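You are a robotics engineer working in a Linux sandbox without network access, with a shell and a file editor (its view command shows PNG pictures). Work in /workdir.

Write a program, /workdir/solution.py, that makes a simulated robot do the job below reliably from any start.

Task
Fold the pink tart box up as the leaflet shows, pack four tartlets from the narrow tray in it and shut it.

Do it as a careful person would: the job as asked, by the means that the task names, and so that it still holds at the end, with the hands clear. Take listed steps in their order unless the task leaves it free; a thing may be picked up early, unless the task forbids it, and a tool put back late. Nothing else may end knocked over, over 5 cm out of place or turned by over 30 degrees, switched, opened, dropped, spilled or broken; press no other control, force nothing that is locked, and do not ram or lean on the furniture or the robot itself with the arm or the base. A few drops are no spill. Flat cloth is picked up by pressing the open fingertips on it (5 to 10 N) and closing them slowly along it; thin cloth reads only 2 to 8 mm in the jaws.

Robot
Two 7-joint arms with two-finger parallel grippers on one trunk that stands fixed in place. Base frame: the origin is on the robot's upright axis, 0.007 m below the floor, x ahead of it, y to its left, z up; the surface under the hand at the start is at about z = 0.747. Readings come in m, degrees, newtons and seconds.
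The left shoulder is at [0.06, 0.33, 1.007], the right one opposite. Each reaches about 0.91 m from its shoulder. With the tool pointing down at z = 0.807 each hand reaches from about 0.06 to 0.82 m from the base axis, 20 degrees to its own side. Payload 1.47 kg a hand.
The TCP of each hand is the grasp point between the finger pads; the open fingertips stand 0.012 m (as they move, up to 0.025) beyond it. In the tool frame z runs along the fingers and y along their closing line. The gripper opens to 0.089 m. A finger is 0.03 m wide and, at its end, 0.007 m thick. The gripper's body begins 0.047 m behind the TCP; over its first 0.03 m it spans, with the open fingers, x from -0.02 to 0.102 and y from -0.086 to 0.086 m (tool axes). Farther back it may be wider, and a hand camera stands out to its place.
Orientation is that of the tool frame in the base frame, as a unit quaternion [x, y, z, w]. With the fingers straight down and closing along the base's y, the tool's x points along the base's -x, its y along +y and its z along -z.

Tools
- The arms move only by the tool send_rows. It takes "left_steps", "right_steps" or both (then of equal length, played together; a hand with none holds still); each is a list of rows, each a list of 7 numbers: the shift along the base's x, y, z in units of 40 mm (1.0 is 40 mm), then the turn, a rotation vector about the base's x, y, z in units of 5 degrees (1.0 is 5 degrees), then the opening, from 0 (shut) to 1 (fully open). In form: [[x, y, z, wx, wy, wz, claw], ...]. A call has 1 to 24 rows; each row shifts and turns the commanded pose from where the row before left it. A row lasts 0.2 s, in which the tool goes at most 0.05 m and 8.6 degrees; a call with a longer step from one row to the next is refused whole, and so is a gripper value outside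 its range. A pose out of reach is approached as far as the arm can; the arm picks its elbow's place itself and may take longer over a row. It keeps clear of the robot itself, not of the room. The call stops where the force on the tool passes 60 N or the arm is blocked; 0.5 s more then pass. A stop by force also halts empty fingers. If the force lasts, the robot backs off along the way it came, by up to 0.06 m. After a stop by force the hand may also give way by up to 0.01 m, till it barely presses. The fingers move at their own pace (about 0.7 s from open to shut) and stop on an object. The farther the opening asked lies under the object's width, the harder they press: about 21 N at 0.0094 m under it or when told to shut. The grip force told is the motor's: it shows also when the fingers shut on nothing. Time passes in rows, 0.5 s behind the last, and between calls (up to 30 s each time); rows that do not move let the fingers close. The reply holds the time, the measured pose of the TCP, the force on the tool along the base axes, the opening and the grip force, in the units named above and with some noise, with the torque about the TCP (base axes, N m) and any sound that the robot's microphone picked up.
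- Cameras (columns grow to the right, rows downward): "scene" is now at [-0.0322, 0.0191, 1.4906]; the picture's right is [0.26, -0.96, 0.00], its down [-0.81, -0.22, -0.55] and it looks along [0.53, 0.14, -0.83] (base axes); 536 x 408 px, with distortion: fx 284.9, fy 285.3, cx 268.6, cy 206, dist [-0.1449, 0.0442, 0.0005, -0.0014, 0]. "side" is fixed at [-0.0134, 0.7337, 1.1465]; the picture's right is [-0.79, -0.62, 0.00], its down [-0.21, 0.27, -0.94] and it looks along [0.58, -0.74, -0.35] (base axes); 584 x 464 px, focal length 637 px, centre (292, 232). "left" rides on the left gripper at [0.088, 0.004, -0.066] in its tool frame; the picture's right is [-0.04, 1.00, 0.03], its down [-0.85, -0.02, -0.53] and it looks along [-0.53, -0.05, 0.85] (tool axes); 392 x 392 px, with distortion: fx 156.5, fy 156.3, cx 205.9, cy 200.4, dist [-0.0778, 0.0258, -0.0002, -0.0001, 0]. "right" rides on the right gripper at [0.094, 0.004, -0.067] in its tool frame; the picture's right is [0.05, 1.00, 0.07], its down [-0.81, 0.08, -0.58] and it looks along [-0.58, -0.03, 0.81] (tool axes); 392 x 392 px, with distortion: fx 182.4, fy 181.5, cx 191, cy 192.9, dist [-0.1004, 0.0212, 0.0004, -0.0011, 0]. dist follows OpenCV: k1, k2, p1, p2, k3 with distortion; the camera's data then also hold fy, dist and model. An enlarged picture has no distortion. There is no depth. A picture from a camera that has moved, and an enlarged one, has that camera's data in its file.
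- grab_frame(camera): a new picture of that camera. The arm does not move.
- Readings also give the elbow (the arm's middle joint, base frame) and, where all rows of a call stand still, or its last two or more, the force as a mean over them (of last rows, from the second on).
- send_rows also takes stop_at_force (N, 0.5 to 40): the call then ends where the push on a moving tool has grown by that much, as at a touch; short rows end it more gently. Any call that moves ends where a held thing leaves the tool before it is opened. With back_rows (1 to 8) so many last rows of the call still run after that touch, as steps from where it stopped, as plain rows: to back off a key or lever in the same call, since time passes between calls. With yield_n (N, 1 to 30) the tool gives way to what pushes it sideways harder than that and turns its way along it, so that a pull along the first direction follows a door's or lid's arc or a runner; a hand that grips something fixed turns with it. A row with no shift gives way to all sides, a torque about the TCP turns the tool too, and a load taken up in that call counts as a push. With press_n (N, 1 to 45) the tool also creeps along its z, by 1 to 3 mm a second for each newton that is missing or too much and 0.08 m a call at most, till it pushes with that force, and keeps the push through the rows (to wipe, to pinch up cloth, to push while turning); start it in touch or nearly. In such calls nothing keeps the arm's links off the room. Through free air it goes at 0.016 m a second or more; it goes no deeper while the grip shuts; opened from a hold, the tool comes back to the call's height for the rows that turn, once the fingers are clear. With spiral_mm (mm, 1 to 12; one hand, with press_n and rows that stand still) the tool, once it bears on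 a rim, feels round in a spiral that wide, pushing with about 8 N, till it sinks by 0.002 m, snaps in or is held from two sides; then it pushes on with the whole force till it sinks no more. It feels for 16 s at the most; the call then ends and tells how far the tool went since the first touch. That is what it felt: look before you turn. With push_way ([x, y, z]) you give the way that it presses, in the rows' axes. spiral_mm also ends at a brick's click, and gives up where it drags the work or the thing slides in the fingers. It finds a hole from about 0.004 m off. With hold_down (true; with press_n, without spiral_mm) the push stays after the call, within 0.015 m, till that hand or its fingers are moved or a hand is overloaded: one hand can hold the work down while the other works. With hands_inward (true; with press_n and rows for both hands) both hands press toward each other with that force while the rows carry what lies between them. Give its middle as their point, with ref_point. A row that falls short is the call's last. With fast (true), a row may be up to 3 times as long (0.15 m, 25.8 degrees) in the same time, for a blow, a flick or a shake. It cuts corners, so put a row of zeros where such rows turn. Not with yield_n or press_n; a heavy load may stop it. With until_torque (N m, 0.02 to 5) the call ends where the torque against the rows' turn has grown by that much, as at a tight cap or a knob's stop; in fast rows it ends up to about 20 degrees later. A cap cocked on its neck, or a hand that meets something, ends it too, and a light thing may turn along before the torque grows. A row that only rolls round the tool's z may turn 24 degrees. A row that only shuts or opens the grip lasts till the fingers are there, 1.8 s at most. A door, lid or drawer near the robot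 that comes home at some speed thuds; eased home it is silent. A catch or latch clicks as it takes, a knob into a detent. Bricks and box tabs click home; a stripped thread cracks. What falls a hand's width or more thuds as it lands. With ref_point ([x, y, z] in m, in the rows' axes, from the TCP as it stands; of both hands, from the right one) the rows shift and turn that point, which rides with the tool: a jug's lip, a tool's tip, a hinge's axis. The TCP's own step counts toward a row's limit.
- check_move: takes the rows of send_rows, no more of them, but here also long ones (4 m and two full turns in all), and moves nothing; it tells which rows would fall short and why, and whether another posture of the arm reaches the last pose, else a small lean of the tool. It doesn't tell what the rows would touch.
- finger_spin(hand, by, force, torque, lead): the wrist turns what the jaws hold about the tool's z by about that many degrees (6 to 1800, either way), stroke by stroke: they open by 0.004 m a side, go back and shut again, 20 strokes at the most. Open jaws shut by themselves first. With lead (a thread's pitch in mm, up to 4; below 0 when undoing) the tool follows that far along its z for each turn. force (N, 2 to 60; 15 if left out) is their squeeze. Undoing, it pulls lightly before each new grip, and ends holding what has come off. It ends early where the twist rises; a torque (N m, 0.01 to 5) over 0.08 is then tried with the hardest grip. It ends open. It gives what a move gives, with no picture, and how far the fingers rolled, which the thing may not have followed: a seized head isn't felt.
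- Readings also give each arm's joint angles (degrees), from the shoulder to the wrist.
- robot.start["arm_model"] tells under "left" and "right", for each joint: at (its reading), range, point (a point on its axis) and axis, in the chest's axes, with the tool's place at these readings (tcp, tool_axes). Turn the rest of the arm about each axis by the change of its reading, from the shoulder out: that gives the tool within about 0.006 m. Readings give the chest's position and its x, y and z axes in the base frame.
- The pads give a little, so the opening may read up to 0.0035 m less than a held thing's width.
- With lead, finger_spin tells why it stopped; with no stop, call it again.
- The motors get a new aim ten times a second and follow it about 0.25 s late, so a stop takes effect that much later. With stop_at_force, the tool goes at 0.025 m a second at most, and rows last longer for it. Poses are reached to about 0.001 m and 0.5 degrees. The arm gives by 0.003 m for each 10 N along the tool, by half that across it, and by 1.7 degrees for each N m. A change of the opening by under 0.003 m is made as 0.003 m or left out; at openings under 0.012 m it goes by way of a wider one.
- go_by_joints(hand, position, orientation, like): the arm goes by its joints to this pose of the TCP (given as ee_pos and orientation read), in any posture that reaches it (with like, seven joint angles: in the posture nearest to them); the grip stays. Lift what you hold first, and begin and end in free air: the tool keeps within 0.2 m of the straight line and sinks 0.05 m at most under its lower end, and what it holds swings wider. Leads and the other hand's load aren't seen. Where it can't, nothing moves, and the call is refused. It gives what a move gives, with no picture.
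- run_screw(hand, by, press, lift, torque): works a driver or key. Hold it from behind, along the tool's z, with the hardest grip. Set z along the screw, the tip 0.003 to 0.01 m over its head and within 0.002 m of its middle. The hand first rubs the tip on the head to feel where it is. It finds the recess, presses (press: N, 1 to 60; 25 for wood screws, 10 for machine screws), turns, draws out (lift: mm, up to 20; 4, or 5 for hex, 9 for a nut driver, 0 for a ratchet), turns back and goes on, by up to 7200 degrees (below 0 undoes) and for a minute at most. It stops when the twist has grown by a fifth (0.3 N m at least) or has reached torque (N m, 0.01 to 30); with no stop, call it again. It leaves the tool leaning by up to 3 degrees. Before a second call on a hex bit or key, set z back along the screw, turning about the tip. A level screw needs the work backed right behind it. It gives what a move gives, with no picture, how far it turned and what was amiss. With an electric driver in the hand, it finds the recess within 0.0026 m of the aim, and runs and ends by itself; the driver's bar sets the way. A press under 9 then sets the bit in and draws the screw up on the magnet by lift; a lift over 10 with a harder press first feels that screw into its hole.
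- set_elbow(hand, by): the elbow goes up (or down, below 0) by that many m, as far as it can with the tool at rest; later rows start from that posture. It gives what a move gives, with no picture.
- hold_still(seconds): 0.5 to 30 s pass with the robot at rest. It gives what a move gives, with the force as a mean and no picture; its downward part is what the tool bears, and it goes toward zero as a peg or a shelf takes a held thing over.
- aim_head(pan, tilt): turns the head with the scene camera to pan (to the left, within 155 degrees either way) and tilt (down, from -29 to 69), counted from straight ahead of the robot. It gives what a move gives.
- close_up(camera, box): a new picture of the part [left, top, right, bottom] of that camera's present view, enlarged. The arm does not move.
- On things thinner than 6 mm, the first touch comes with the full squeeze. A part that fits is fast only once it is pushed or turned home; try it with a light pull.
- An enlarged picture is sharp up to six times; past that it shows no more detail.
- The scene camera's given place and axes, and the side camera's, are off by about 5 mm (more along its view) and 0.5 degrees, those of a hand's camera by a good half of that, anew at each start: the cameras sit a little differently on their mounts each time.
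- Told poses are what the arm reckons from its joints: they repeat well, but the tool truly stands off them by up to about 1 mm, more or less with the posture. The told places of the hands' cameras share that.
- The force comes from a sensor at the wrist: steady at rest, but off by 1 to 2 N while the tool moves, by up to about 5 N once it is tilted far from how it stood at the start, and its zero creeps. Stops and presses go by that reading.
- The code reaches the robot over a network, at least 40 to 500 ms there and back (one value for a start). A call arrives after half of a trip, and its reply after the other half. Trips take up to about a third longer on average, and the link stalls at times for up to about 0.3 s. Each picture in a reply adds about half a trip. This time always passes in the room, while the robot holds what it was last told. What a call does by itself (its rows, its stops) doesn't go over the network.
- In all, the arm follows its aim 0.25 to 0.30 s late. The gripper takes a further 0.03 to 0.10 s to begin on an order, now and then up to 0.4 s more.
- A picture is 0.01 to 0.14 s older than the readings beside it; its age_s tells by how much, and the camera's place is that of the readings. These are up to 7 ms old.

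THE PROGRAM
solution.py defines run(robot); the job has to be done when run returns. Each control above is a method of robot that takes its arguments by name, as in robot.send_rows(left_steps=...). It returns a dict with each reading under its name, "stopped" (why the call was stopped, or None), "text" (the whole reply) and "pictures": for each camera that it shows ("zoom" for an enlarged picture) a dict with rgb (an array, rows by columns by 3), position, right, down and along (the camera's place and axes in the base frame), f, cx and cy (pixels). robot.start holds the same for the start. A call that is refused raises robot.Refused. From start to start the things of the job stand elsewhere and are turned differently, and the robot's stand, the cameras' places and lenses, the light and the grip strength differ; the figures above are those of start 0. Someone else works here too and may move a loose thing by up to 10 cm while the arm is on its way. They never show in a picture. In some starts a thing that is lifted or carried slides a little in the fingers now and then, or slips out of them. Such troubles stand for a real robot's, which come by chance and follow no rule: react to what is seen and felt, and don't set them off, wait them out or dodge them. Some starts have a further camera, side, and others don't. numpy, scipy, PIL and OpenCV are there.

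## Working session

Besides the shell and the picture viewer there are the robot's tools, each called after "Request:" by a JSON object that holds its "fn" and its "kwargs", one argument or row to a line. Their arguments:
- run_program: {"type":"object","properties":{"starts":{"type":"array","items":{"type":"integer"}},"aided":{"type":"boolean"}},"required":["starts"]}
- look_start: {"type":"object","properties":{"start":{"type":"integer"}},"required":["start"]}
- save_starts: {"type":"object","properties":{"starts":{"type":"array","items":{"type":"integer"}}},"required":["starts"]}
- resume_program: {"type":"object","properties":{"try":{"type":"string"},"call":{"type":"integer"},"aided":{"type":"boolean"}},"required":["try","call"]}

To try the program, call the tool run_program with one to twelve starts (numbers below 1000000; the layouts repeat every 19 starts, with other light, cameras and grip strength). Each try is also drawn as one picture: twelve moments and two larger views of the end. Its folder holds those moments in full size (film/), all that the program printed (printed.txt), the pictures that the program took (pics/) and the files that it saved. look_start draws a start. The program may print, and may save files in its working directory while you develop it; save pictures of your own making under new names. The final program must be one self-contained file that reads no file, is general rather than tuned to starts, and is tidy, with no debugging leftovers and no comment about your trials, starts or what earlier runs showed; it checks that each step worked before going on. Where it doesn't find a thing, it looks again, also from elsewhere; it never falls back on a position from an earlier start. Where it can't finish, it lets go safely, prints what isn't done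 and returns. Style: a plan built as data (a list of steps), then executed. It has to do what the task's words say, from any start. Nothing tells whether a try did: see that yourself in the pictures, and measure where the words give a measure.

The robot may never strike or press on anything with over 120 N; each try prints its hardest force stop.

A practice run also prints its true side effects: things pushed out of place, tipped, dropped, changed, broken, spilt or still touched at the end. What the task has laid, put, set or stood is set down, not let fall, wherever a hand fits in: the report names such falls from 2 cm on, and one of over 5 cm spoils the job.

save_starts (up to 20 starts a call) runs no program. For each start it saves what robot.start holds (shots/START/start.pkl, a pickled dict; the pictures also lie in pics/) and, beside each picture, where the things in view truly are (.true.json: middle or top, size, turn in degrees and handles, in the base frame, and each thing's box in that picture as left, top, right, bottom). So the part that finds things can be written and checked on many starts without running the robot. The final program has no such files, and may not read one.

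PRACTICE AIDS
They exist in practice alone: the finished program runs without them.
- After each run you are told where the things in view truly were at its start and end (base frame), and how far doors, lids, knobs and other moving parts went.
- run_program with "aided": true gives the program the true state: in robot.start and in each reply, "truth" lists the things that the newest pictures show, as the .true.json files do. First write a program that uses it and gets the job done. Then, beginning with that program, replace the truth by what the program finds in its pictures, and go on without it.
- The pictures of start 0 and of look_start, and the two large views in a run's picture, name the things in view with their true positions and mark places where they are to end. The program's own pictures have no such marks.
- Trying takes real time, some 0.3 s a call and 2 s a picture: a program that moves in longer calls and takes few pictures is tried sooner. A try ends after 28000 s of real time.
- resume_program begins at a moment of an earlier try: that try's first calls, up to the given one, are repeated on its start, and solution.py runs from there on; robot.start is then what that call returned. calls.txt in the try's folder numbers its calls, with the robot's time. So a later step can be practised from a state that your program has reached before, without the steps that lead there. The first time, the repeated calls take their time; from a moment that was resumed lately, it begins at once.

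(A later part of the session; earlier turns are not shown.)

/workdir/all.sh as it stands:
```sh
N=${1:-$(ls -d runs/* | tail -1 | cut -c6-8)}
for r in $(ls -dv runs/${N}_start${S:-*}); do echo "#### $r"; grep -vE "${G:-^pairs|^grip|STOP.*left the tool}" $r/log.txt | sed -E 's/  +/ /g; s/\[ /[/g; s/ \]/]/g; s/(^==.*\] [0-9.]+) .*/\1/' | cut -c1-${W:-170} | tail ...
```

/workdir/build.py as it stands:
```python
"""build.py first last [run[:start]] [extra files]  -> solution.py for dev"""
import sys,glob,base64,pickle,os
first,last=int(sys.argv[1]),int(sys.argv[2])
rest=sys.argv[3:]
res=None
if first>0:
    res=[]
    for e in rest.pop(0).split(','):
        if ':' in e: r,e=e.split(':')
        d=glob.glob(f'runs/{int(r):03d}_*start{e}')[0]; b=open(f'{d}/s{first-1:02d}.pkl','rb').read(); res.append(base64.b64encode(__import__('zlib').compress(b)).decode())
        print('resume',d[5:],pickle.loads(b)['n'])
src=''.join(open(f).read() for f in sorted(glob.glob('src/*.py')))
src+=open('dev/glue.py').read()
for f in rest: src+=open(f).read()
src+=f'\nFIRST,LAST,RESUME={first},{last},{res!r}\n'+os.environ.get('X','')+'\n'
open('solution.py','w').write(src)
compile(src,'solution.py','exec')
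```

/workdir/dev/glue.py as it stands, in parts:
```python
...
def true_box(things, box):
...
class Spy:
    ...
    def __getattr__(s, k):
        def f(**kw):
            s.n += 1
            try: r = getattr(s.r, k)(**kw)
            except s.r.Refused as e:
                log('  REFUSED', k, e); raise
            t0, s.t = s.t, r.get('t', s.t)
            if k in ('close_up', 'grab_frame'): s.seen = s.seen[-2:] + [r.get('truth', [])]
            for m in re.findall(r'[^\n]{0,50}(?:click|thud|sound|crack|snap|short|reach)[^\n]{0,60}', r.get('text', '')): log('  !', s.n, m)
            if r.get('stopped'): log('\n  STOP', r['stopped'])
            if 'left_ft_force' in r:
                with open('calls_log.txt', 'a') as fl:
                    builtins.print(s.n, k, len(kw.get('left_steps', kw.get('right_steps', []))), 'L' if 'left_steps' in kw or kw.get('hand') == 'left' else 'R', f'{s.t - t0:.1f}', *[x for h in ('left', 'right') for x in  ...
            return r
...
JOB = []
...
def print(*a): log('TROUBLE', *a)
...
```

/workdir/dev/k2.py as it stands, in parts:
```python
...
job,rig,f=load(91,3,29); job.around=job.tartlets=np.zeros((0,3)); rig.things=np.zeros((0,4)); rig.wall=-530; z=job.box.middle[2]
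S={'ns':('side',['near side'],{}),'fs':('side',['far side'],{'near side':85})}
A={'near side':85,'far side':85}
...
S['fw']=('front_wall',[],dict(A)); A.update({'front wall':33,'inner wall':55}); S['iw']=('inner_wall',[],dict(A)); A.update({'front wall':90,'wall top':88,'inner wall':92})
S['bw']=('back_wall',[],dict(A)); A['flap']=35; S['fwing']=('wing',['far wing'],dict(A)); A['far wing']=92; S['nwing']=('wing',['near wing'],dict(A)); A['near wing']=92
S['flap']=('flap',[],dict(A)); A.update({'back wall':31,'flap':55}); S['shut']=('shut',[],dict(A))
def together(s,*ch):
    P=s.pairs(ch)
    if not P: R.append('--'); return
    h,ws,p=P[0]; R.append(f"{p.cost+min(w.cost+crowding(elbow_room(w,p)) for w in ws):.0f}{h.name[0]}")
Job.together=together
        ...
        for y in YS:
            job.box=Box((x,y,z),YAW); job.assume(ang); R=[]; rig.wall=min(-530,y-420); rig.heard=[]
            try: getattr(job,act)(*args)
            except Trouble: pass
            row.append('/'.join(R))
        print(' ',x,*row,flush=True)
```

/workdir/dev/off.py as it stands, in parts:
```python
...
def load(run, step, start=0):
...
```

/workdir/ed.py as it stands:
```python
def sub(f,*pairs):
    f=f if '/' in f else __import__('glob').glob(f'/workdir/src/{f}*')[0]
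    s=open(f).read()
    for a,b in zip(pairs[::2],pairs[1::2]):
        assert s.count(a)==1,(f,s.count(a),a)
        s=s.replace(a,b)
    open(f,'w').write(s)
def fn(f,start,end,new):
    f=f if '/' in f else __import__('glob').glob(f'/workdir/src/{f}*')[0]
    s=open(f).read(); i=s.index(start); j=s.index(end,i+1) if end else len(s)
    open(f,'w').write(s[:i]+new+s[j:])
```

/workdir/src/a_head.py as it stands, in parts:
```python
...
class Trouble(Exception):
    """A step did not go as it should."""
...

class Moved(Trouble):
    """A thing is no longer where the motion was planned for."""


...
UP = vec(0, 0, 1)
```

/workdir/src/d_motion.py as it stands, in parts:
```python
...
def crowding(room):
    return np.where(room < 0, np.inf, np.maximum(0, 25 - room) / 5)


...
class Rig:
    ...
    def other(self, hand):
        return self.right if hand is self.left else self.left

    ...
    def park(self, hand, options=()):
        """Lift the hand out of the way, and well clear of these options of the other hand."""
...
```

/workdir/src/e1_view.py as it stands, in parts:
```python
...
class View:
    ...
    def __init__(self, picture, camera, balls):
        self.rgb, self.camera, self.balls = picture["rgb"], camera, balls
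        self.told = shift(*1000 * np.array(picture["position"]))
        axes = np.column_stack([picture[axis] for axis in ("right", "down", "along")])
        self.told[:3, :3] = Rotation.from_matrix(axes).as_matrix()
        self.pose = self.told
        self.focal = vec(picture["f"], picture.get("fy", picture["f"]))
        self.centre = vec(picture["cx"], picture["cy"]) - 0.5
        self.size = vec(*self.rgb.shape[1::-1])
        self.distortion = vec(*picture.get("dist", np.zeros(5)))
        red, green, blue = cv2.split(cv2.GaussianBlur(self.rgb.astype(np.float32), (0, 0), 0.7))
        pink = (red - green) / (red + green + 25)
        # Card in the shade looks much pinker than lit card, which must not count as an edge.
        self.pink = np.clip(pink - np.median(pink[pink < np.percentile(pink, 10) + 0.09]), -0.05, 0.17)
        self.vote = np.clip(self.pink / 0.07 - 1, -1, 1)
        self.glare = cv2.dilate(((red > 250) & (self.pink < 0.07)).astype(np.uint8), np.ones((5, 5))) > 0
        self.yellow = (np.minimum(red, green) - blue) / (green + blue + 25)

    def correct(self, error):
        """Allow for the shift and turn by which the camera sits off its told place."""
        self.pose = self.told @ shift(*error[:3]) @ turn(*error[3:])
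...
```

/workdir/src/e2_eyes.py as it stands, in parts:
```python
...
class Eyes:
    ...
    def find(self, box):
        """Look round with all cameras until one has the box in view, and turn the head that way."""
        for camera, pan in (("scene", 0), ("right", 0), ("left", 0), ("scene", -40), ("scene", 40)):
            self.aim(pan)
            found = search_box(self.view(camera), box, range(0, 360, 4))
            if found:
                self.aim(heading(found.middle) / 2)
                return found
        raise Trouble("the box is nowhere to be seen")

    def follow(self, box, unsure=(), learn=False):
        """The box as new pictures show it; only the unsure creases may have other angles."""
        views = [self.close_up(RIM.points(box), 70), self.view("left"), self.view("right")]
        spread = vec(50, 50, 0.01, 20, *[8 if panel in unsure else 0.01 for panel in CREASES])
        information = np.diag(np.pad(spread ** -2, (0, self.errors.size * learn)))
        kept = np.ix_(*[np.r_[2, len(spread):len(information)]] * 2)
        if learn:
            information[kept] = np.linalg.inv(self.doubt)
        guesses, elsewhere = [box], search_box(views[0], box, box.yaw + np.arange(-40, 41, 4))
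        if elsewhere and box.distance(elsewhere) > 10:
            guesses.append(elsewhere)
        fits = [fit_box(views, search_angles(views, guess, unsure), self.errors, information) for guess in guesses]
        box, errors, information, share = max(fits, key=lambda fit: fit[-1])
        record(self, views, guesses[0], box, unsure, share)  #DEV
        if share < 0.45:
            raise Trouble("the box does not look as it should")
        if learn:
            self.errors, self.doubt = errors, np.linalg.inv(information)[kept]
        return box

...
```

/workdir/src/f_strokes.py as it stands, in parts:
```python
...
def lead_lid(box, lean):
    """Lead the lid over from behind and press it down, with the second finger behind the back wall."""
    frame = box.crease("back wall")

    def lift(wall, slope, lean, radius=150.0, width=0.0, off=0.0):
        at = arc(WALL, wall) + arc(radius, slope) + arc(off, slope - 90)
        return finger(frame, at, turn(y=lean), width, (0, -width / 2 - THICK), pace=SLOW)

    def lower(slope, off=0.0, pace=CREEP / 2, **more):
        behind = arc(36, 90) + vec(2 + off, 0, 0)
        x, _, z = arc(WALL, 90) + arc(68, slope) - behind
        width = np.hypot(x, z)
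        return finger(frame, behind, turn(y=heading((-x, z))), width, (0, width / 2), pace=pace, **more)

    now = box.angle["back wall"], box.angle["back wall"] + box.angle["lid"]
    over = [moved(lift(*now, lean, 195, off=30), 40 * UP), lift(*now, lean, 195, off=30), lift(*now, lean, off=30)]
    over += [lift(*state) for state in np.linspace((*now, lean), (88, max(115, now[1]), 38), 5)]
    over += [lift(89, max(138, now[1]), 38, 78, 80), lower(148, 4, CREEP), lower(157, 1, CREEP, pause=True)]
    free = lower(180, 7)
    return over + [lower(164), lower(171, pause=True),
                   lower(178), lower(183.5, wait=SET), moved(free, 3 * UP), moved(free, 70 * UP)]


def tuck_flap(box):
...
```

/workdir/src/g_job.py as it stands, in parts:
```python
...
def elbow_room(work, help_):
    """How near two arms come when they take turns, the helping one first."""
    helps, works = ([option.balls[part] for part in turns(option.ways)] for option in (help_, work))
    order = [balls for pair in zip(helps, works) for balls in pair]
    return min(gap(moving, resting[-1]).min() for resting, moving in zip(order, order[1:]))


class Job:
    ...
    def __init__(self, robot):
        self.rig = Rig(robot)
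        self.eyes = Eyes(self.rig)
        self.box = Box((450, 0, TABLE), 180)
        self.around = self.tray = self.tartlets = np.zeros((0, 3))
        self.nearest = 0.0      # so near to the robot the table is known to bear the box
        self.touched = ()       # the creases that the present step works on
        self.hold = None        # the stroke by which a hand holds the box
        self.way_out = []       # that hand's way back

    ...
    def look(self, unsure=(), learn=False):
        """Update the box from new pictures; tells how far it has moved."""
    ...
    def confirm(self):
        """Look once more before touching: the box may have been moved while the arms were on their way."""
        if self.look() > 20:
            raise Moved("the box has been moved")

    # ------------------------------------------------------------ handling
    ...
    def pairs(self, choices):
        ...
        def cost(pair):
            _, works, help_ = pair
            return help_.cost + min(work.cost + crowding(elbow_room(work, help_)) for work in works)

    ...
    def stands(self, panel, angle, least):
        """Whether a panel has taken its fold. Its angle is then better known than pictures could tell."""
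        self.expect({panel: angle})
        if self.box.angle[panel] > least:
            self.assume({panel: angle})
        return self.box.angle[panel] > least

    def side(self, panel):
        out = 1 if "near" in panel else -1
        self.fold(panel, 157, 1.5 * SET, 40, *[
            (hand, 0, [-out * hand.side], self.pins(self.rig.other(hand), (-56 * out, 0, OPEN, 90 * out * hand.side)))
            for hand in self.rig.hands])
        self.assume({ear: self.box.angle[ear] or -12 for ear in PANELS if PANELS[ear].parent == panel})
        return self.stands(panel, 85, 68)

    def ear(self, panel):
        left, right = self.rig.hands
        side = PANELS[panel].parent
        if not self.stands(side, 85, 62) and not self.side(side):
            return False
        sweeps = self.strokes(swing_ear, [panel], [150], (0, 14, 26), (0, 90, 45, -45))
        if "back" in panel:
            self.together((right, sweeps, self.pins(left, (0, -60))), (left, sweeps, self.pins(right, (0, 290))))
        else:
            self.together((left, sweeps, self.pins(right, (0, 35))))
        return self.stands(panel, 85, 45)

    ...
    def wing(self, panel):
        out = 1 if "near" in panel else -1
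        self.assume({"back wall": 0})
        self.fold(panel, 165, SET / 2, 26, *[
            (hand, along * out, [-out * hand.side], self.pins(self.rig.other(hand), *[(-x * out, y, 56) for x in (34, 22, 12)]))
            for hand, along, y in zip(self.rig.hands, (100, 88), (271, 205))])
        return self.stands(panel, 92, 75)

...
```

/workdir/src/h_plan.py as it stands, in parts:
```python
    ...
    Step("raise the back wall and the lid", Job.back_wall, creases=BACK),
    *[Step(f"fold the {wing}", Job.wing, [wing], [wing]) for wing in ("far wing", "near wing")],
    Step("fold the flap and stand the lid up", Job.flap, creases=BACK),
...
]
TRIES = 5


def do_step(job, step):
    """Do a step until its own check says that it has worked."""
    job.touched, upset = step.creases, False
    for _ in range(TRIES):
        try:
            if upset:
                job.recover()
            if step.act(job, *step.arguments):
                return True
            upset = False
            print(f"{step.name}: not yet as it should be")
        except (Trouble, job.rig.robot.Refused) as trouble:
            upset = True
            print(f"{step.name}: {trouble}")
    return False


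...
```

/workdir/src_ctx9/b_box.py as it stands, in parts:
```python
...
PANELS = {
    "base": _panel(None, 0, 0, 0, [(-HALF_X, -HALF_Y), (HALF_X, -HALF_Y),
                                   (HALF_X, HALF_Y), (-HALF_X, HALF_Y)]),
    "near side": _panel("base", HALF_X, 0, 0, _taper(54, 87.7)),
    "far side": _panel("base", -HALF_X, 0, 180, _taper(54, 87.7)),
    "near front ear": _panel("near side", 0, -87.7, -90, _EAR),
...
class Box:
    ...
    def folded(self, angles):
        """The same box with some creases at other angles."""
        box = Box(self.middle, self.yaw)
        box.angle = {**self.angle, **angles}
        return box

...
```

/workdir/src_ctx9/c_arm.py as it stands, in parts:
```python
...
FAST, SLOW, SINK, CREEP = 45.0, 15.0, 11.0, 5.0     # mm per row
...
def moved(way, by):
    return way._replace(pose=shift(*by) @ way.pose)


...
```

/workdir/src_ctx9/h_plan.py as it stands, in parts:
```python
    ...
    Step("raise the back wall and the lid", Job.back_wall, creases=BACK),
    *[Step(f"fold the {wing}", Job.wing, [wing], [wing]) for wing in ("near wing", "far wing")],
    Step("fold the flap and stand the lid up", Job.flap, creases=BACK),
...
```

```bash
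cd /workdir && sed -E 's/  +/ /g; s/\[ /[/g; s/\.[0-9]//g; s/\.( |\])/\1/g' runs/094_start52/calls_log.txt | awk '$1>=692 && $1<=717'; echo; sed -E 's/  +/ /g; s/\[ /[/g; s/\.[0-9]//g; s/\.( |\])/\1/g' runs/094_start47/calls_log.txt | tail -9; python3 - <<'E'
import pickle,numpy as np
from PIL import Image
ims=[]
for n in (702,717):
    d=pickle.load(open(f'/workdir/runs/094_start52/look{n:04d}.pkl','rb')); print(d['true'][0].round(),round(d['true'][1]))
    ims+=[Image.fromarray(v['rgb']).resize((400,300)) for v in d['views']]
Image.fromarray(np.vstack([np.hstack(ims[:3]),np.hstack(ims[3:])])).save('/workdir/v/m.png')
E
```

```text
692 go_by_joints 0 L 2 [494 -73 843] [-0 1 -0] 59 [299 -420 1078] [0 0 0 ] 40
693 send_rows 1 L 1 [494 -73 843] [-0 1 -0] 0 [299 -420 1078] [0 0 -0] 40
697 send_rows 9 L 3 [497 -92 798] [-0 1 -0] 0 [299 -420 1078] [0 0 0 ] 40
698 go_by_joints 0 R 2 [497 -92 798] [-0 1 -0] 0 [509 -541 975] [0 0 0] 40
699 send_rows 4 R 1 [497 -92 798] [-0 1 -0] 0 [509 -541 915] [0 0 0] 0
703 send_rows 24 R 6 [497 -92 798] [-0 1 -0] 0 [504 -338 966] [-0 0 0] 0
704 send_rows 19 R 5 [500 -82 798] [-1 3 -0] 0 [511 -299 840] [0 -1 1] 82
705 send_rows 2 L 1 [500 -85 798] [-0 6 0] 0 [511 -300 840] [-0 -3 1] 82
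706 send_rows 2 L 1 [500 -88 798] [-0 9 0] 0 [512 -302 840] [0 -4 2] 82
707 send_rows 6 R 2 [500 -87 798] [-0 9 0] 0 [511 -297 839] [1 -20 32] 83
708 send_rows 18 L 4 [495 -118 831] [-0 1 -0] 0 [502 -281 821] [-0 -1 3] 82
709 send_rows 4 R 1 [496 -114 830] [0 7 -0] 0 [505 -283 826] [-4 -13 19] 81
710 send_rows 8 L 2 [491 -23 920] [-0 0 -0] 0 [501 -275 815] [0 0 0] 76
711 send_rows 4 R 1 [491 -23 920] [-0 1 -0] 0 [501 -272 810] [0 0 0] 70
712 hold_still 0 R 4 [491 -23 920] [-0 0 -0] 0 [501 -272 810] [0 0 0] 70
713 send_rows 24 R 5 [491 -23 920] [-0 0 -0] 0 [501 -276 867] [0 0 -0] 80
714 send_rows 5 R 1 [491 -23 920] [-0 1 -0] 0 [501 -276 880 ] [-0 0 0 ] 80

663 send_rows 24 R 6 [476 -62 791] [-0 -0 -0] 0 [484 -306 958] [0 -1 1] 0
664 send_rows 19 R 5 [476 -62 791] [-0 0 -0] 0 [482 -251 813] [0 -1 2] 80
665 send_rows 18 L 4 [475 -86 824] [-0 1 -0] 0 [483 -252 815] [-1 -3 7] 81
666 send_rows 4 R 1 [475 -86 824] [-0 1 -0] 0 [482 -246 810] [0 -2 4] 76
667 send_rows 8 L 2 [471 8 913] [-0 -0 -0] 0 [482 -246 808] [1 -1 2] 76
668 send_rows 4 R 1 [471 8 913] [-0 -0 0 ] 0 [482 -242 804] [0 -1 2] 73
669 hold_still 0 R 4 [471 8 913] [-0 -0 0 ] 0 [482 -242 804] [0 -1 2] 73
670 send_rows 24 R 5 [471 8 913] [-0 -0 -0] 0 [482 -245 860] [0 -0 0] 80
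671 send_rows 5 R 1 [471 8 913] [-0 -0 -0] 0 [482 -246 873] [0 -0 0] 80
[ 499. -212.  749.] 182
[493. -96. 749.] 182
```

View /workdir/v/m.png

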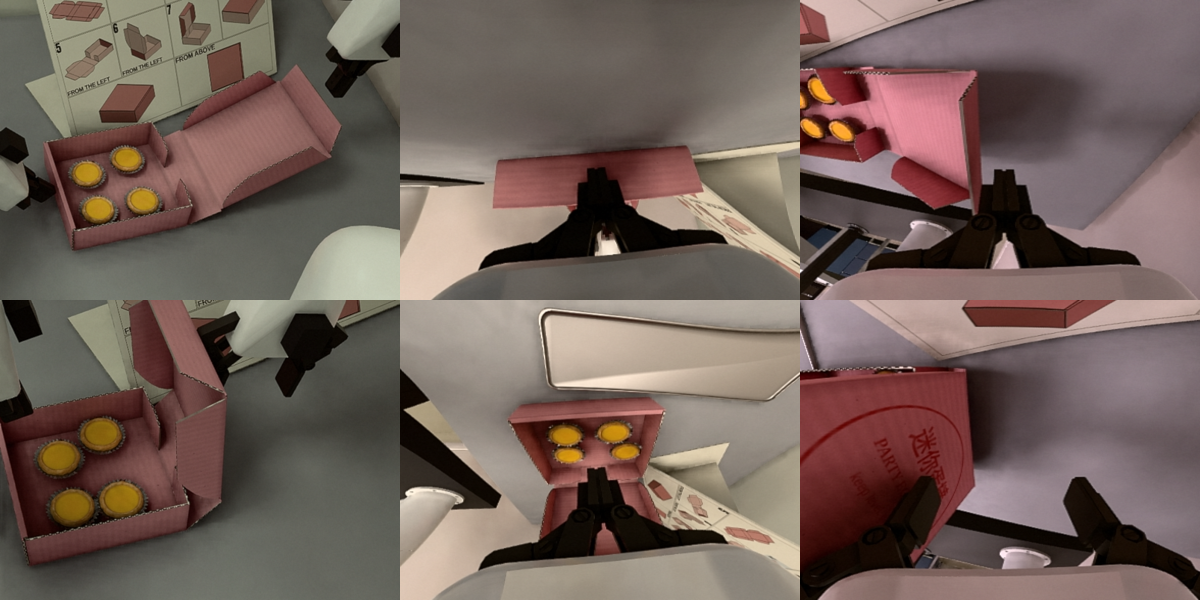

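```bash
cd /workdir && cat > cl.sh <<'E'
sed -E 's/  +/ /g; s/\[ /[/g; s/\.[0-9]//g; s/\.( |\])/\1/g; s/ \]/]/g; s/-0\b/0/g; s/send_rows/sr/' runs/$1/calls_log.txt | awk -v a=$2 -v b=$3 '$1>=a && $1<=b'
E
W=200 S=23 T=200 G='^$|STOP.*left the tool' bash all.sh 094 | awk '/== 12 /{p=1} p' | sed -E 's/\.( |\])/\1/g' | head -5; W=200 S=23 T=200 G='^$' bash all.sh 094 | awk '/== 5 /{p=1} p' | sed -E 's/\.( |\])/\1/g' | head -6 | cut -c1-150; W=200 S=45 T=200 G='^$' bash all.sh 094 | awk '/== 3 /{p=1} p' | sed -E 's/\.( |\])/\1/g' | head -6| cut -c1-150; grep -B4 -A2 "STOP.*limit" runs/094_start44/log.txt | grep -v TROUBLE | sed -E 's/  +/ /g; s/\.( |\])/\1/g' | cut -c1-130
```

```text
== 12 fold the far wing True t=750 real=1044 call=493 [449.6 -56.7 746.8] 182.2
pairs 6.5 left peel(100,-1,8) pin(30,-12,271,56)f [-14 5 2 133 35 57 -128] [69 43 -5 77 5 46 -26] gap 1.0
(1.2,33.2)0.4 ! 510 left hand out of reach, approached as far as the arm can: row 5 (row 5: the arm wo
 ! 510 uld meet the other arm; short by 0.012 m and 0.0 degrees)
TROUBLE fold the near wing: the left hand did not get where it should
== 5 turn in the far back ear True t=339 real=451 call=238 [439 -159.5 746.9] 181.9
 look 241 0.89 [1.6 1.7 0.7 -0.2] ns=60/87
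pairs 3.6 left fold_up(0,40,-1,157,6) pin(20,-56,0,89,90) [24 21 -5 109 8 70 13] [66 8 -5 127 2 29 -37] gap 17.0
 look 249 0.87 [2.6 1.3 0.5 -0.3] 
(2.1,37.3)-17.4 
 STOP stopped in row 12 (right hand): the force on the tool passed its limit at 60 N (the readings are from after the stop); the commanded pose is now
== 3 raise the far side True t=233 real=317 call=160 [499.2 -44.1 742.4] 182.4
 look 163 0.89 [-1 1.1 0.6 -0] ns=57/91
pairs 5.2 left fold_up(0,40,-1,157,6)f pin(20,-56,0,89,90) [31 41 -5 78 12 80 20] [77 -1 -30 139 7 27 125] gap 17.0
(1.1,33.3)-11.9 look 179 0.56 [-0.5 1.8 0.6 -0.1] 
 STOP stopped in row 10 (left hand): the force on the tool passed its limit at 60 N (the readings are from after the stop); the commanded pose is now 
TROUBLE turn in the near back ear: the left hand stopped in row 10 (left hand): the force on the tool passed its limit at 60 N (the readings are from 
pairs 11.4 left raise_wall(55,56,1) pin(40,0,35)f [ -38 2 21 140 43 61 -138] [ 64 16 -12 120 -8 31 -112] gap 3.0

 STOP stopped in row 3 (right hand): the held thing left the tool; the commanded pose is now the measured one
(1.3,38.8)0.0/-0.6/16.8 (1.6,36.0)0.0/-0.6/16.8 (1.1,36.6)0.0/-0.6/16.8 (0.9,32.1)0.0/-0.6/16.8 (1.4,37.0)0.0/-0.6/16.8 (1.3,36.9)
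 STOP stopped in row 9 (right hand): the force on the tool passed its limit at 60 N (the readings are from after the stop); the co
 look 392 0.89 [-0.5 0.4 0.4 -0.1] fw=40/39 wt=7/-1 iw=24/34
--
pairs 1.6 right raise_wall(226,48,-1) pin(-20,0,-30) [ 45 29 3 104 21 34 -57] [-20 2 -9 136 24 36 -41] gap 59.0

 STOP stopped in row 3 (left hand): the held thing left the tool; the commanded pose is now the measured one
(0.5,32.8)0.1/-0.0/29.3 
 STOP stopped in row 9 (left hand): the force on the tool passed its limit at 60 N (the readings are from after the stop); the com
 look 773 0.89 [-2.1 1.2 0.6 -0 ] bw=27/26 l=-2/-2 f=54/54
```

```bash
cd /workdir && bash cl.sh 094_start44 762 770; echo; bash cl.sh 094_start44 381 389; grep -h -B1 "does not look" runs/094_*/log.txt | grep -o "look.*" | sed -E 's/  +/ /g' | grep -v should; grep -h -B3 "far wing: the right hand does not feel" runs/094_start{29,45}/log.txt | sed -E 's/  +/ /g; s/\.( |\])/\1/g' | cut -c1-150
```

```text
762 sr 24 R 6 [458 -151 760] [0 0 32] 90 [470 -506 792] [0 0 0] 47
763 sr 24 R 5 [458 -151 760] [0 0 33] 90 [472 -485 797] [0 -2 0] 2
764 sr 6 R 2 [458 -149 760] [-1 2 34] 90 [471 -469 793] [1 -9 1] 2
765 hold_still 0 R 4 [458 -149 760] [-1 2 34] 90 [471 -469 792] [1 -9 1] 2
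766 sr 16 R 4 [458 -152 764] [-2 0 37] 91 [461 -229 1016] [0 -1 -11] 2
767 hold_still 0 R 4 [455 -153 762] [-4 0 36] 91 [463 -229 1017] [2 -1 -11] 2
768 sr 12 R 2 [456 -153 760] [0 0 3] 90 [471 -428 934] [0 0 0] 40
769 go_by_joints 0 R 2 [456 -153 760] [0 0 4] 90 [330 -320 1035] [0 0 0] 40
770 sr 3 L 1 [458 -149 846] [0 0 0] 88 [330 -320 1035] [0 0 0] 40

381 sr 24 L 5 [417 -137 806] [0 -2 0] 2 [421 -314 763] [0 1 33] 90
382 sr 8 L 2 [419 -202 857] [-1 1 -13] 2 [422 -312 766] [-1 5 43] 90
383 hold_still 0 R 4 [419 -203 858] [-2 0 -13] 2 [422 -313 766] [0 3 42] 91
384 sr 8 L 2 [419 -169 817] [-4 4 5] 2 [420 -313 761] [0 2 30] 91
385 hold_still 0 R 4 [420 -169 816] [-2 4 4] 2 [420 -313 761] [0 1 28] 91
386 sr 12 L 2 [419 -168 842] [0 0 0] 40 [419 -312 762] [0 0 3] 90
387 sr 3 L 1 [418 -77 880] [0 0 0] 40 [419 -312 762] [0 0 3] 90
388 go_by_joints 0 L 2 [299 420 1075] [0 0 0] 40 [419 -312 762] [0 0 4] 90
389 sr 3 R 1 [300 420 1075] [0 0 0] 40 [423 -312 848] [0 0 0] 88
look 463 0.43 [-1.5 -1.4 0.2 0.8] 
look 408 0.43 [-1.7 -0.6 0.2 0.9] 
look 419 0.43 [-1. -7.1 0.1 0.1] 

pairs 2.1 right fold_up(-88,26,-1,165,2) pin(-40,34,205,56) [ 39 36 16 99 49 19 -82] [ -3 29 5 97 13 62 -90] gap 20.0
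 look 470 0.56 [-1.2 -2.5 0.2 0.3] fw=15/0
(1.6,32.6)0.2 (0.5,0.2)0.2 TROUBLE fold the far wing: the right hand does not feel the card
--

pairs 2.1 right fold_up(-88,26,-1,165,2) pin(-40,34,205,56) [ 40 37 13 97 49 21 -81] [ -2 32 5 92 13 65 -89] gap 20.0
 look 415 0.55 [-1.6 -2.1 0.2 0.4] fw=15/0
(3.1,34.4)0.4 (0.2,-0.2)0.4 TROUBLE fold the far wing: the right hand does not feel the card
```

```bash
cd /workdir && python3 - <<'E'
from ed import *
sub('h_','("far wing", "near wing")','("near wing", "far wing")',
'TRIES = 5\n','''
# For each try at a step, the room that the hands must leave each other.
MARGINS = (7, 7, 0, 12, 0, 7)
''','''    for _ in range(TRIES):
        try:
''','''    for job.margin in MARGINS:
        try:
''')
sub('a_','''class Moved(Trouble):''','''class Unseen(Trouble):
    """The pictures do not show the box."""


class Moved(Trouble):''')
sub('e2','raise Trouble("the box is nowhere','raise Unseen("the box is nowhere','raise Trouble("the box does not','raise Unseen("the box does not')
sub('e1','''        self.glare = cv2.dilate(((red > 250) & (self.pink < 0.07)).astype(np.uint8), np.ones((5, 5))) > 0
        self.yellow = (np.minimum(red, green) - blue) / (green + blue + 25)
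''','''        self.yellow = (np.minimum(red, green) - blue) / (green + blue + 25)
        washed_out = (red > 250) & (self.pink < 0.07) & (self.yellow < 0.1)
        self.glare = cv2.dilate(washed_out.astype(np.uint8), np.ones((3, 3))) > 0
''')
sub('g_','''        self.hold = None        # the stroke''','''        self.margin = 0.0       # the room that the hands must leave each other
        self.hold = None        # the stroke''',
'crowding(elbow_room(work, help_))','crowding(elbow_room(work, help_) - self.margin)',
'''        if self.look() > 20:
            raise Moved("the box has been moved")
''','''        sagging = ("back wall", "lid") if self.box.angle["back wall"] + self.box.angle["lid"] > 15 else ()
        try:
            if self.look(sagging) > 20:
                raise Moved("the box has been moved")
        except Unseen:
            # The arms may hide a box that one of them holds.
            if not self.rig.holder:
                raise
''','''        except Trouble:
            for hand in self.rig.hands:
                self.rig.park(hand)''','''        except Unseen:
            for hand in self.rig.hands:
                self.rig.park(hand)''',
'self.stands(panel, 85, 68)','self.stands(panel, 85, 50)','self.stands(panel, 92, 75)','self.stands(panel, 92, 55)',
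'''        side = PANELS[panel].parent
        if not self.stands(side, 85, 62) and not self.side(side):
            return False
''','')
fn('f_','    now = box.angle["back wall"]','    free = lower(180, 7)','''    now = box.angle["back wall"], box.angle["back wall"] + box.angle["lid"]
    over = [moved(lift(*now, lean, 195, off=30), 40 * UP), lift(*now, lean, 195, off=30), lift(*now, lean, off=30)]
    # The finger goes down the lid while that is in line with the wall; later it would drag the wall back.
    bent = box.angle["lid"]
    over += [lift(*state) for state in np.linspace((*now, lean), (max(70, now[0]), max(88, 70 + bent), 40), 5)]
    over += [lift(88, max(98, 80 + bent), 46, 60), lift(90, max(115, 90 + bent), 48, 62, 20),
             lift(90, max(130, 90 + bent), 48, 64, 84), lower(140, 5, CREEP), lower(148, 2, CREEP),
             lower(157, 1, CREEP, pause=True)]
''')
sub('dev/k2.py',"S['fwing']=('wing',['far wing'],dict(A)); A['far wing']=92; S['nwing']=('wing',['near wing'],dict(A)); A['near wing']=92","S['nwing']=('wing',['near wing'],dict(A)); A['near wing']=92; S['fwing']=('wing',['far wing'],dict(A)); A['far wing']=92",
"""R.append(f"{p.cost+min(w.cost+crowding(elbow_room(w,p)) for w in ws):.0f}{h.name[0]}")""","""w=min(ws,key=lambda w:w.cost+crowding(elbow_room(w,p))); R.append(f"{p.cost+w.cost:.0f}{h.name[0]}{elbow_room(w,p):.0f}")""")
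E
export OMP_NUM_THREADS=1 OPENBLAS_NUM_THREADS=1 XS='(400,430,460,500,550)' YS='(20,-40,-110,-180)'; sed -i 's/rig.wall=min(-530,y-420)/rig.wall=min(-530,y-(420 if "wall top" not in ang else 510))/' dev/k2.py; (python3 dev/k2.py fwing shut > v/k1.txt 2>&1 &  python3 dev/k2.py nwing > v/k2.txt 2>&1; wait); cat v/k1.txt v/k2.txt
```

```text
fwing y= (20, -40, -110, -180)
  400 2r13/2r12 1r13/1r12 1r13/1r12 1r13/1r12
  430 2r13/2r12 1r13/1r12 1r13/1r12 1r13/1r12
  460 2r13/2r12 1r13/1r12 1r13/1r12 1r13/1r12
  500 2r13/2r12 1r13/1r12 1r13/1r12 3r13/3r12
  550 2r13/2r12 1r13/2r12 1r13/1r12 --/--
shut y= (20, -40, -110, -180)
  400 6r69 6r69 5r69 5r69
  430 4r70 4r70 3r69 3r69
  460 2r69 2r69 3r69 3r69
  500 1r69 2r69 2r69 2r69
  550 2r69 2r69 2r69 2r69
nwing y= (20, -40, -110, -180)
  400 2l20/2l19 2l20/2l19 2l20/2l19 --/--
  430 1l20/1l19 2l20/2l19 2l20/2l19 8r20/8r20
  460 1l20/1l19 2l20/2l19 2l20/2l19 8r13/8r12
  500 1l20/1l19 2l20/2l19 6r20/3l19 --/--
  550 1l20/1l19 2l20/2l19 7r13/6r6 --/--
```

```bash
cd /workdir && python3 - <<'E'
from ed import *
sub('h_','''    for job.margin in MARGINS:
        try:
''','''    for margin in MARGINS:
        job.margin = margin
        try:
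''')
E
X="MARGINS=(7,);TRACE=[20]" python3 build.py 20 20 94:52
```

```text
resume 094_start52 677
```

Request:
{"fn": "resume_program", "kwargs": {
  "try": "094_start52",
  "call": 677,
  "aided": true
}}

```text
start 52: the program ran to its end; ended at 1040 s after 9 calls; force stops 0; side effects: none; picture: runs/095_start52/film.png
truly, at the start (base frame, m): pink tart box middle [0.508, -0.249, 0.749], turned -175.0 degrees; tartlet middle [0.574, 0.067, 0.763], turned -80.0 degrees; pink tart box inside top [0.508, -0.251, 0.75], turned -175.0 degrees; tartlet middle [0.754, 0.022, 0.763], turned -7.0 degrees; tartlet middle [0.474, 0.08, 0.763], turned 70.0 degrees; tartlet middle [0.647, 0.027, 0.763], turned 102.0 degrees; pump plunger middle [0.629, 0.26, 0.809], turned -100.0 degrees; tart box leaflet middle [0.753, -0.296, 0.881], turned -83.0 degrees; pump nozzle middle [0.638, 0.315, 0.777], turned -100.0 degrees; pump parts holder middle [0.634, 0.288, 0.76], turned -100.0 degrees; pink tart box left side middle [0.62, -0.24, 0.749], turned to -0.0 degrees (shut 90.0, open 0.0); plunger spring middle [0.547, 0.191, 0.761], turned -79.0 degrees; plunger knob middle [0.51, 0.318, 0.762], turned 88.0 degrees; pink tart box left back ear middle [0.63, -0.355, 0.749], turned to 0.0 degrees (shut 90.0, open 0.0); pink tart box left front ear middle [0.61, -0.124, 0.749], turned to -0.0 degrees (shut 90.0, open 0.0); pump barrel middle [0.45, 0.177, 0.774], turned -131.0 degrees
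truly, at the end (base frame, m): pink tart box middle [0.469, -0.137, 0.749], turned -175.0 degrees; tartlet middle [0.525, -0.204, 0.761], turned -81.0 degrees; pink tart box inside top [0.469, -0.138, 0.75], turned -175.0 degrees; tartlet middle [0.504, -0.136, 0.761], turned 141.0 degrees; tartlet middle [0.438, -0.211, 0.761], turned -140.0 degrees; tartlet middle [0.431, -0.141, 0.761], turned 120.0 degrees; pink tart box left side middle [0.555, -0.129, 0.777], turned to 89.4 degrees (shut 90.0, open 0.0); pink tart box left back ear middle [0.537, -0.23, 0.777], turned to 65.5 degrees (shut 90.0, open 0.0); pink tart box left front ear middle [0.518, -0.044, 0.777], turned to 89.6 degrees (shut 90.0, open 0.0); pink tart box wall top middle [0.461, -0.049, 0.804], turned to 88.9 degrees (shut 90.0, open 0.0); pink tart box back wall middle [0.479, -0.253, 0.749], turned to 0.0 degrees (shut 90.0, open 0.0); pink tart box inner wall middle [0.461, -0.052, 0.777], turned to 90.4 degrees (shut 90.0, open 0.0); pink tart box front wall middle [0.461, -0.047, 0.777], turned to 89.5 degrees (shut 90.0, open 0.0); pink tart box right back ear middle [0.419, -0.236, 0.777], turned to 75.0 degrees (shut 90.0, open 0.0); pink tart box right side middle [0.383, -0.144, 0.777], turned to 89.3 degrees (shut 90.0, open 0.0); pink tart box right front ear middle [0.404, -0.054, 0.777], turned to 89.6 degrees (shut 90.0, open 0.0)
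truly, parts that move: pink tart box left side turns from 90 (shut) to 0 (open) degrees: -0 at the start, -0 to 149.9 on the way, 89.4 at the end; pink tart box left back ear turns from 90 (shut) to 0 (open) degrees: 0 at the start, -27.7 to 143.2 on the way, 65.5 at the end; pink tart box left front ear turns from 90 (shut) to 0 (open) degrees: -0 at the start, -27.7 to 149.2 on the way, 89.6 at the end; pink tart box back wall turns from 90 (shut) to 0 (open) degrees: -0 at the start, -3.8 to 0.3 on the way, 0 at the end; pink tart box front wall turns from 90 (shut) to 0 (open) degrees: -0 at the start, -0.1 to 90.5 on the way, 89.5 at the end; pink tart box right front ear turns from 90 (shut) to 0 (open) degrees: -0 at the start, -34.7 to 147.6 on the way, 89.6 at the end; pink tart box right side turns from 90 (shut) to 0 (open) degrees: -0 at the start, -0 to 151.6 on the way, 89.3 at the end; pink tart box wall top turns from 90 (shut) to 0 (open) degrees: -0 at the start, -2.8 to 91.8 on the way, 88.9 at the end
```

```bash
cd /workdir && sed -E 's/  +/ /g; s/\[ /[/g; s/\.( |\])/\1/g; s/\[[^]]*\] [0-9.]+ ns=.*iw=[0-9]+//' runs/095*/log.txt | tail -32 | cut -c1-110
```

```text
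pairs 6.3 right lead_lid(12) tuck_flap() [25 24 13 116 63 29 74] [-24 13 -6 109 13 65 -38] gap 69.0
 look 685 0.88 [-0.5 -0.3 0.2 0.1] bw=5/0 l=-9/-9
TROUBLE shut the lid: the box has been moved
== 20 shut the lid False t=1039 real=18 call=686  bw=5 l=-9 nw=92 fw=92 f=55
```

```bash
cd /workdir && python3 - <<'E'
from ed import *
sub('dev/glue.py',"round(1000 * r[h + '_gripper_width'], 1))], file=fl)","round(1000 * r[h + '_gripper_width'], 1))], '/'.join(f'{true_box(r.get(\"truth\", []), JOB[0].box.folded({})).angle[k]:.0f}' for k in JOB[0].touched) if JOB else '', file=fl)".replace('\\"','"'))
E
python3 build.py 0 20
```

```text
(no output)
```

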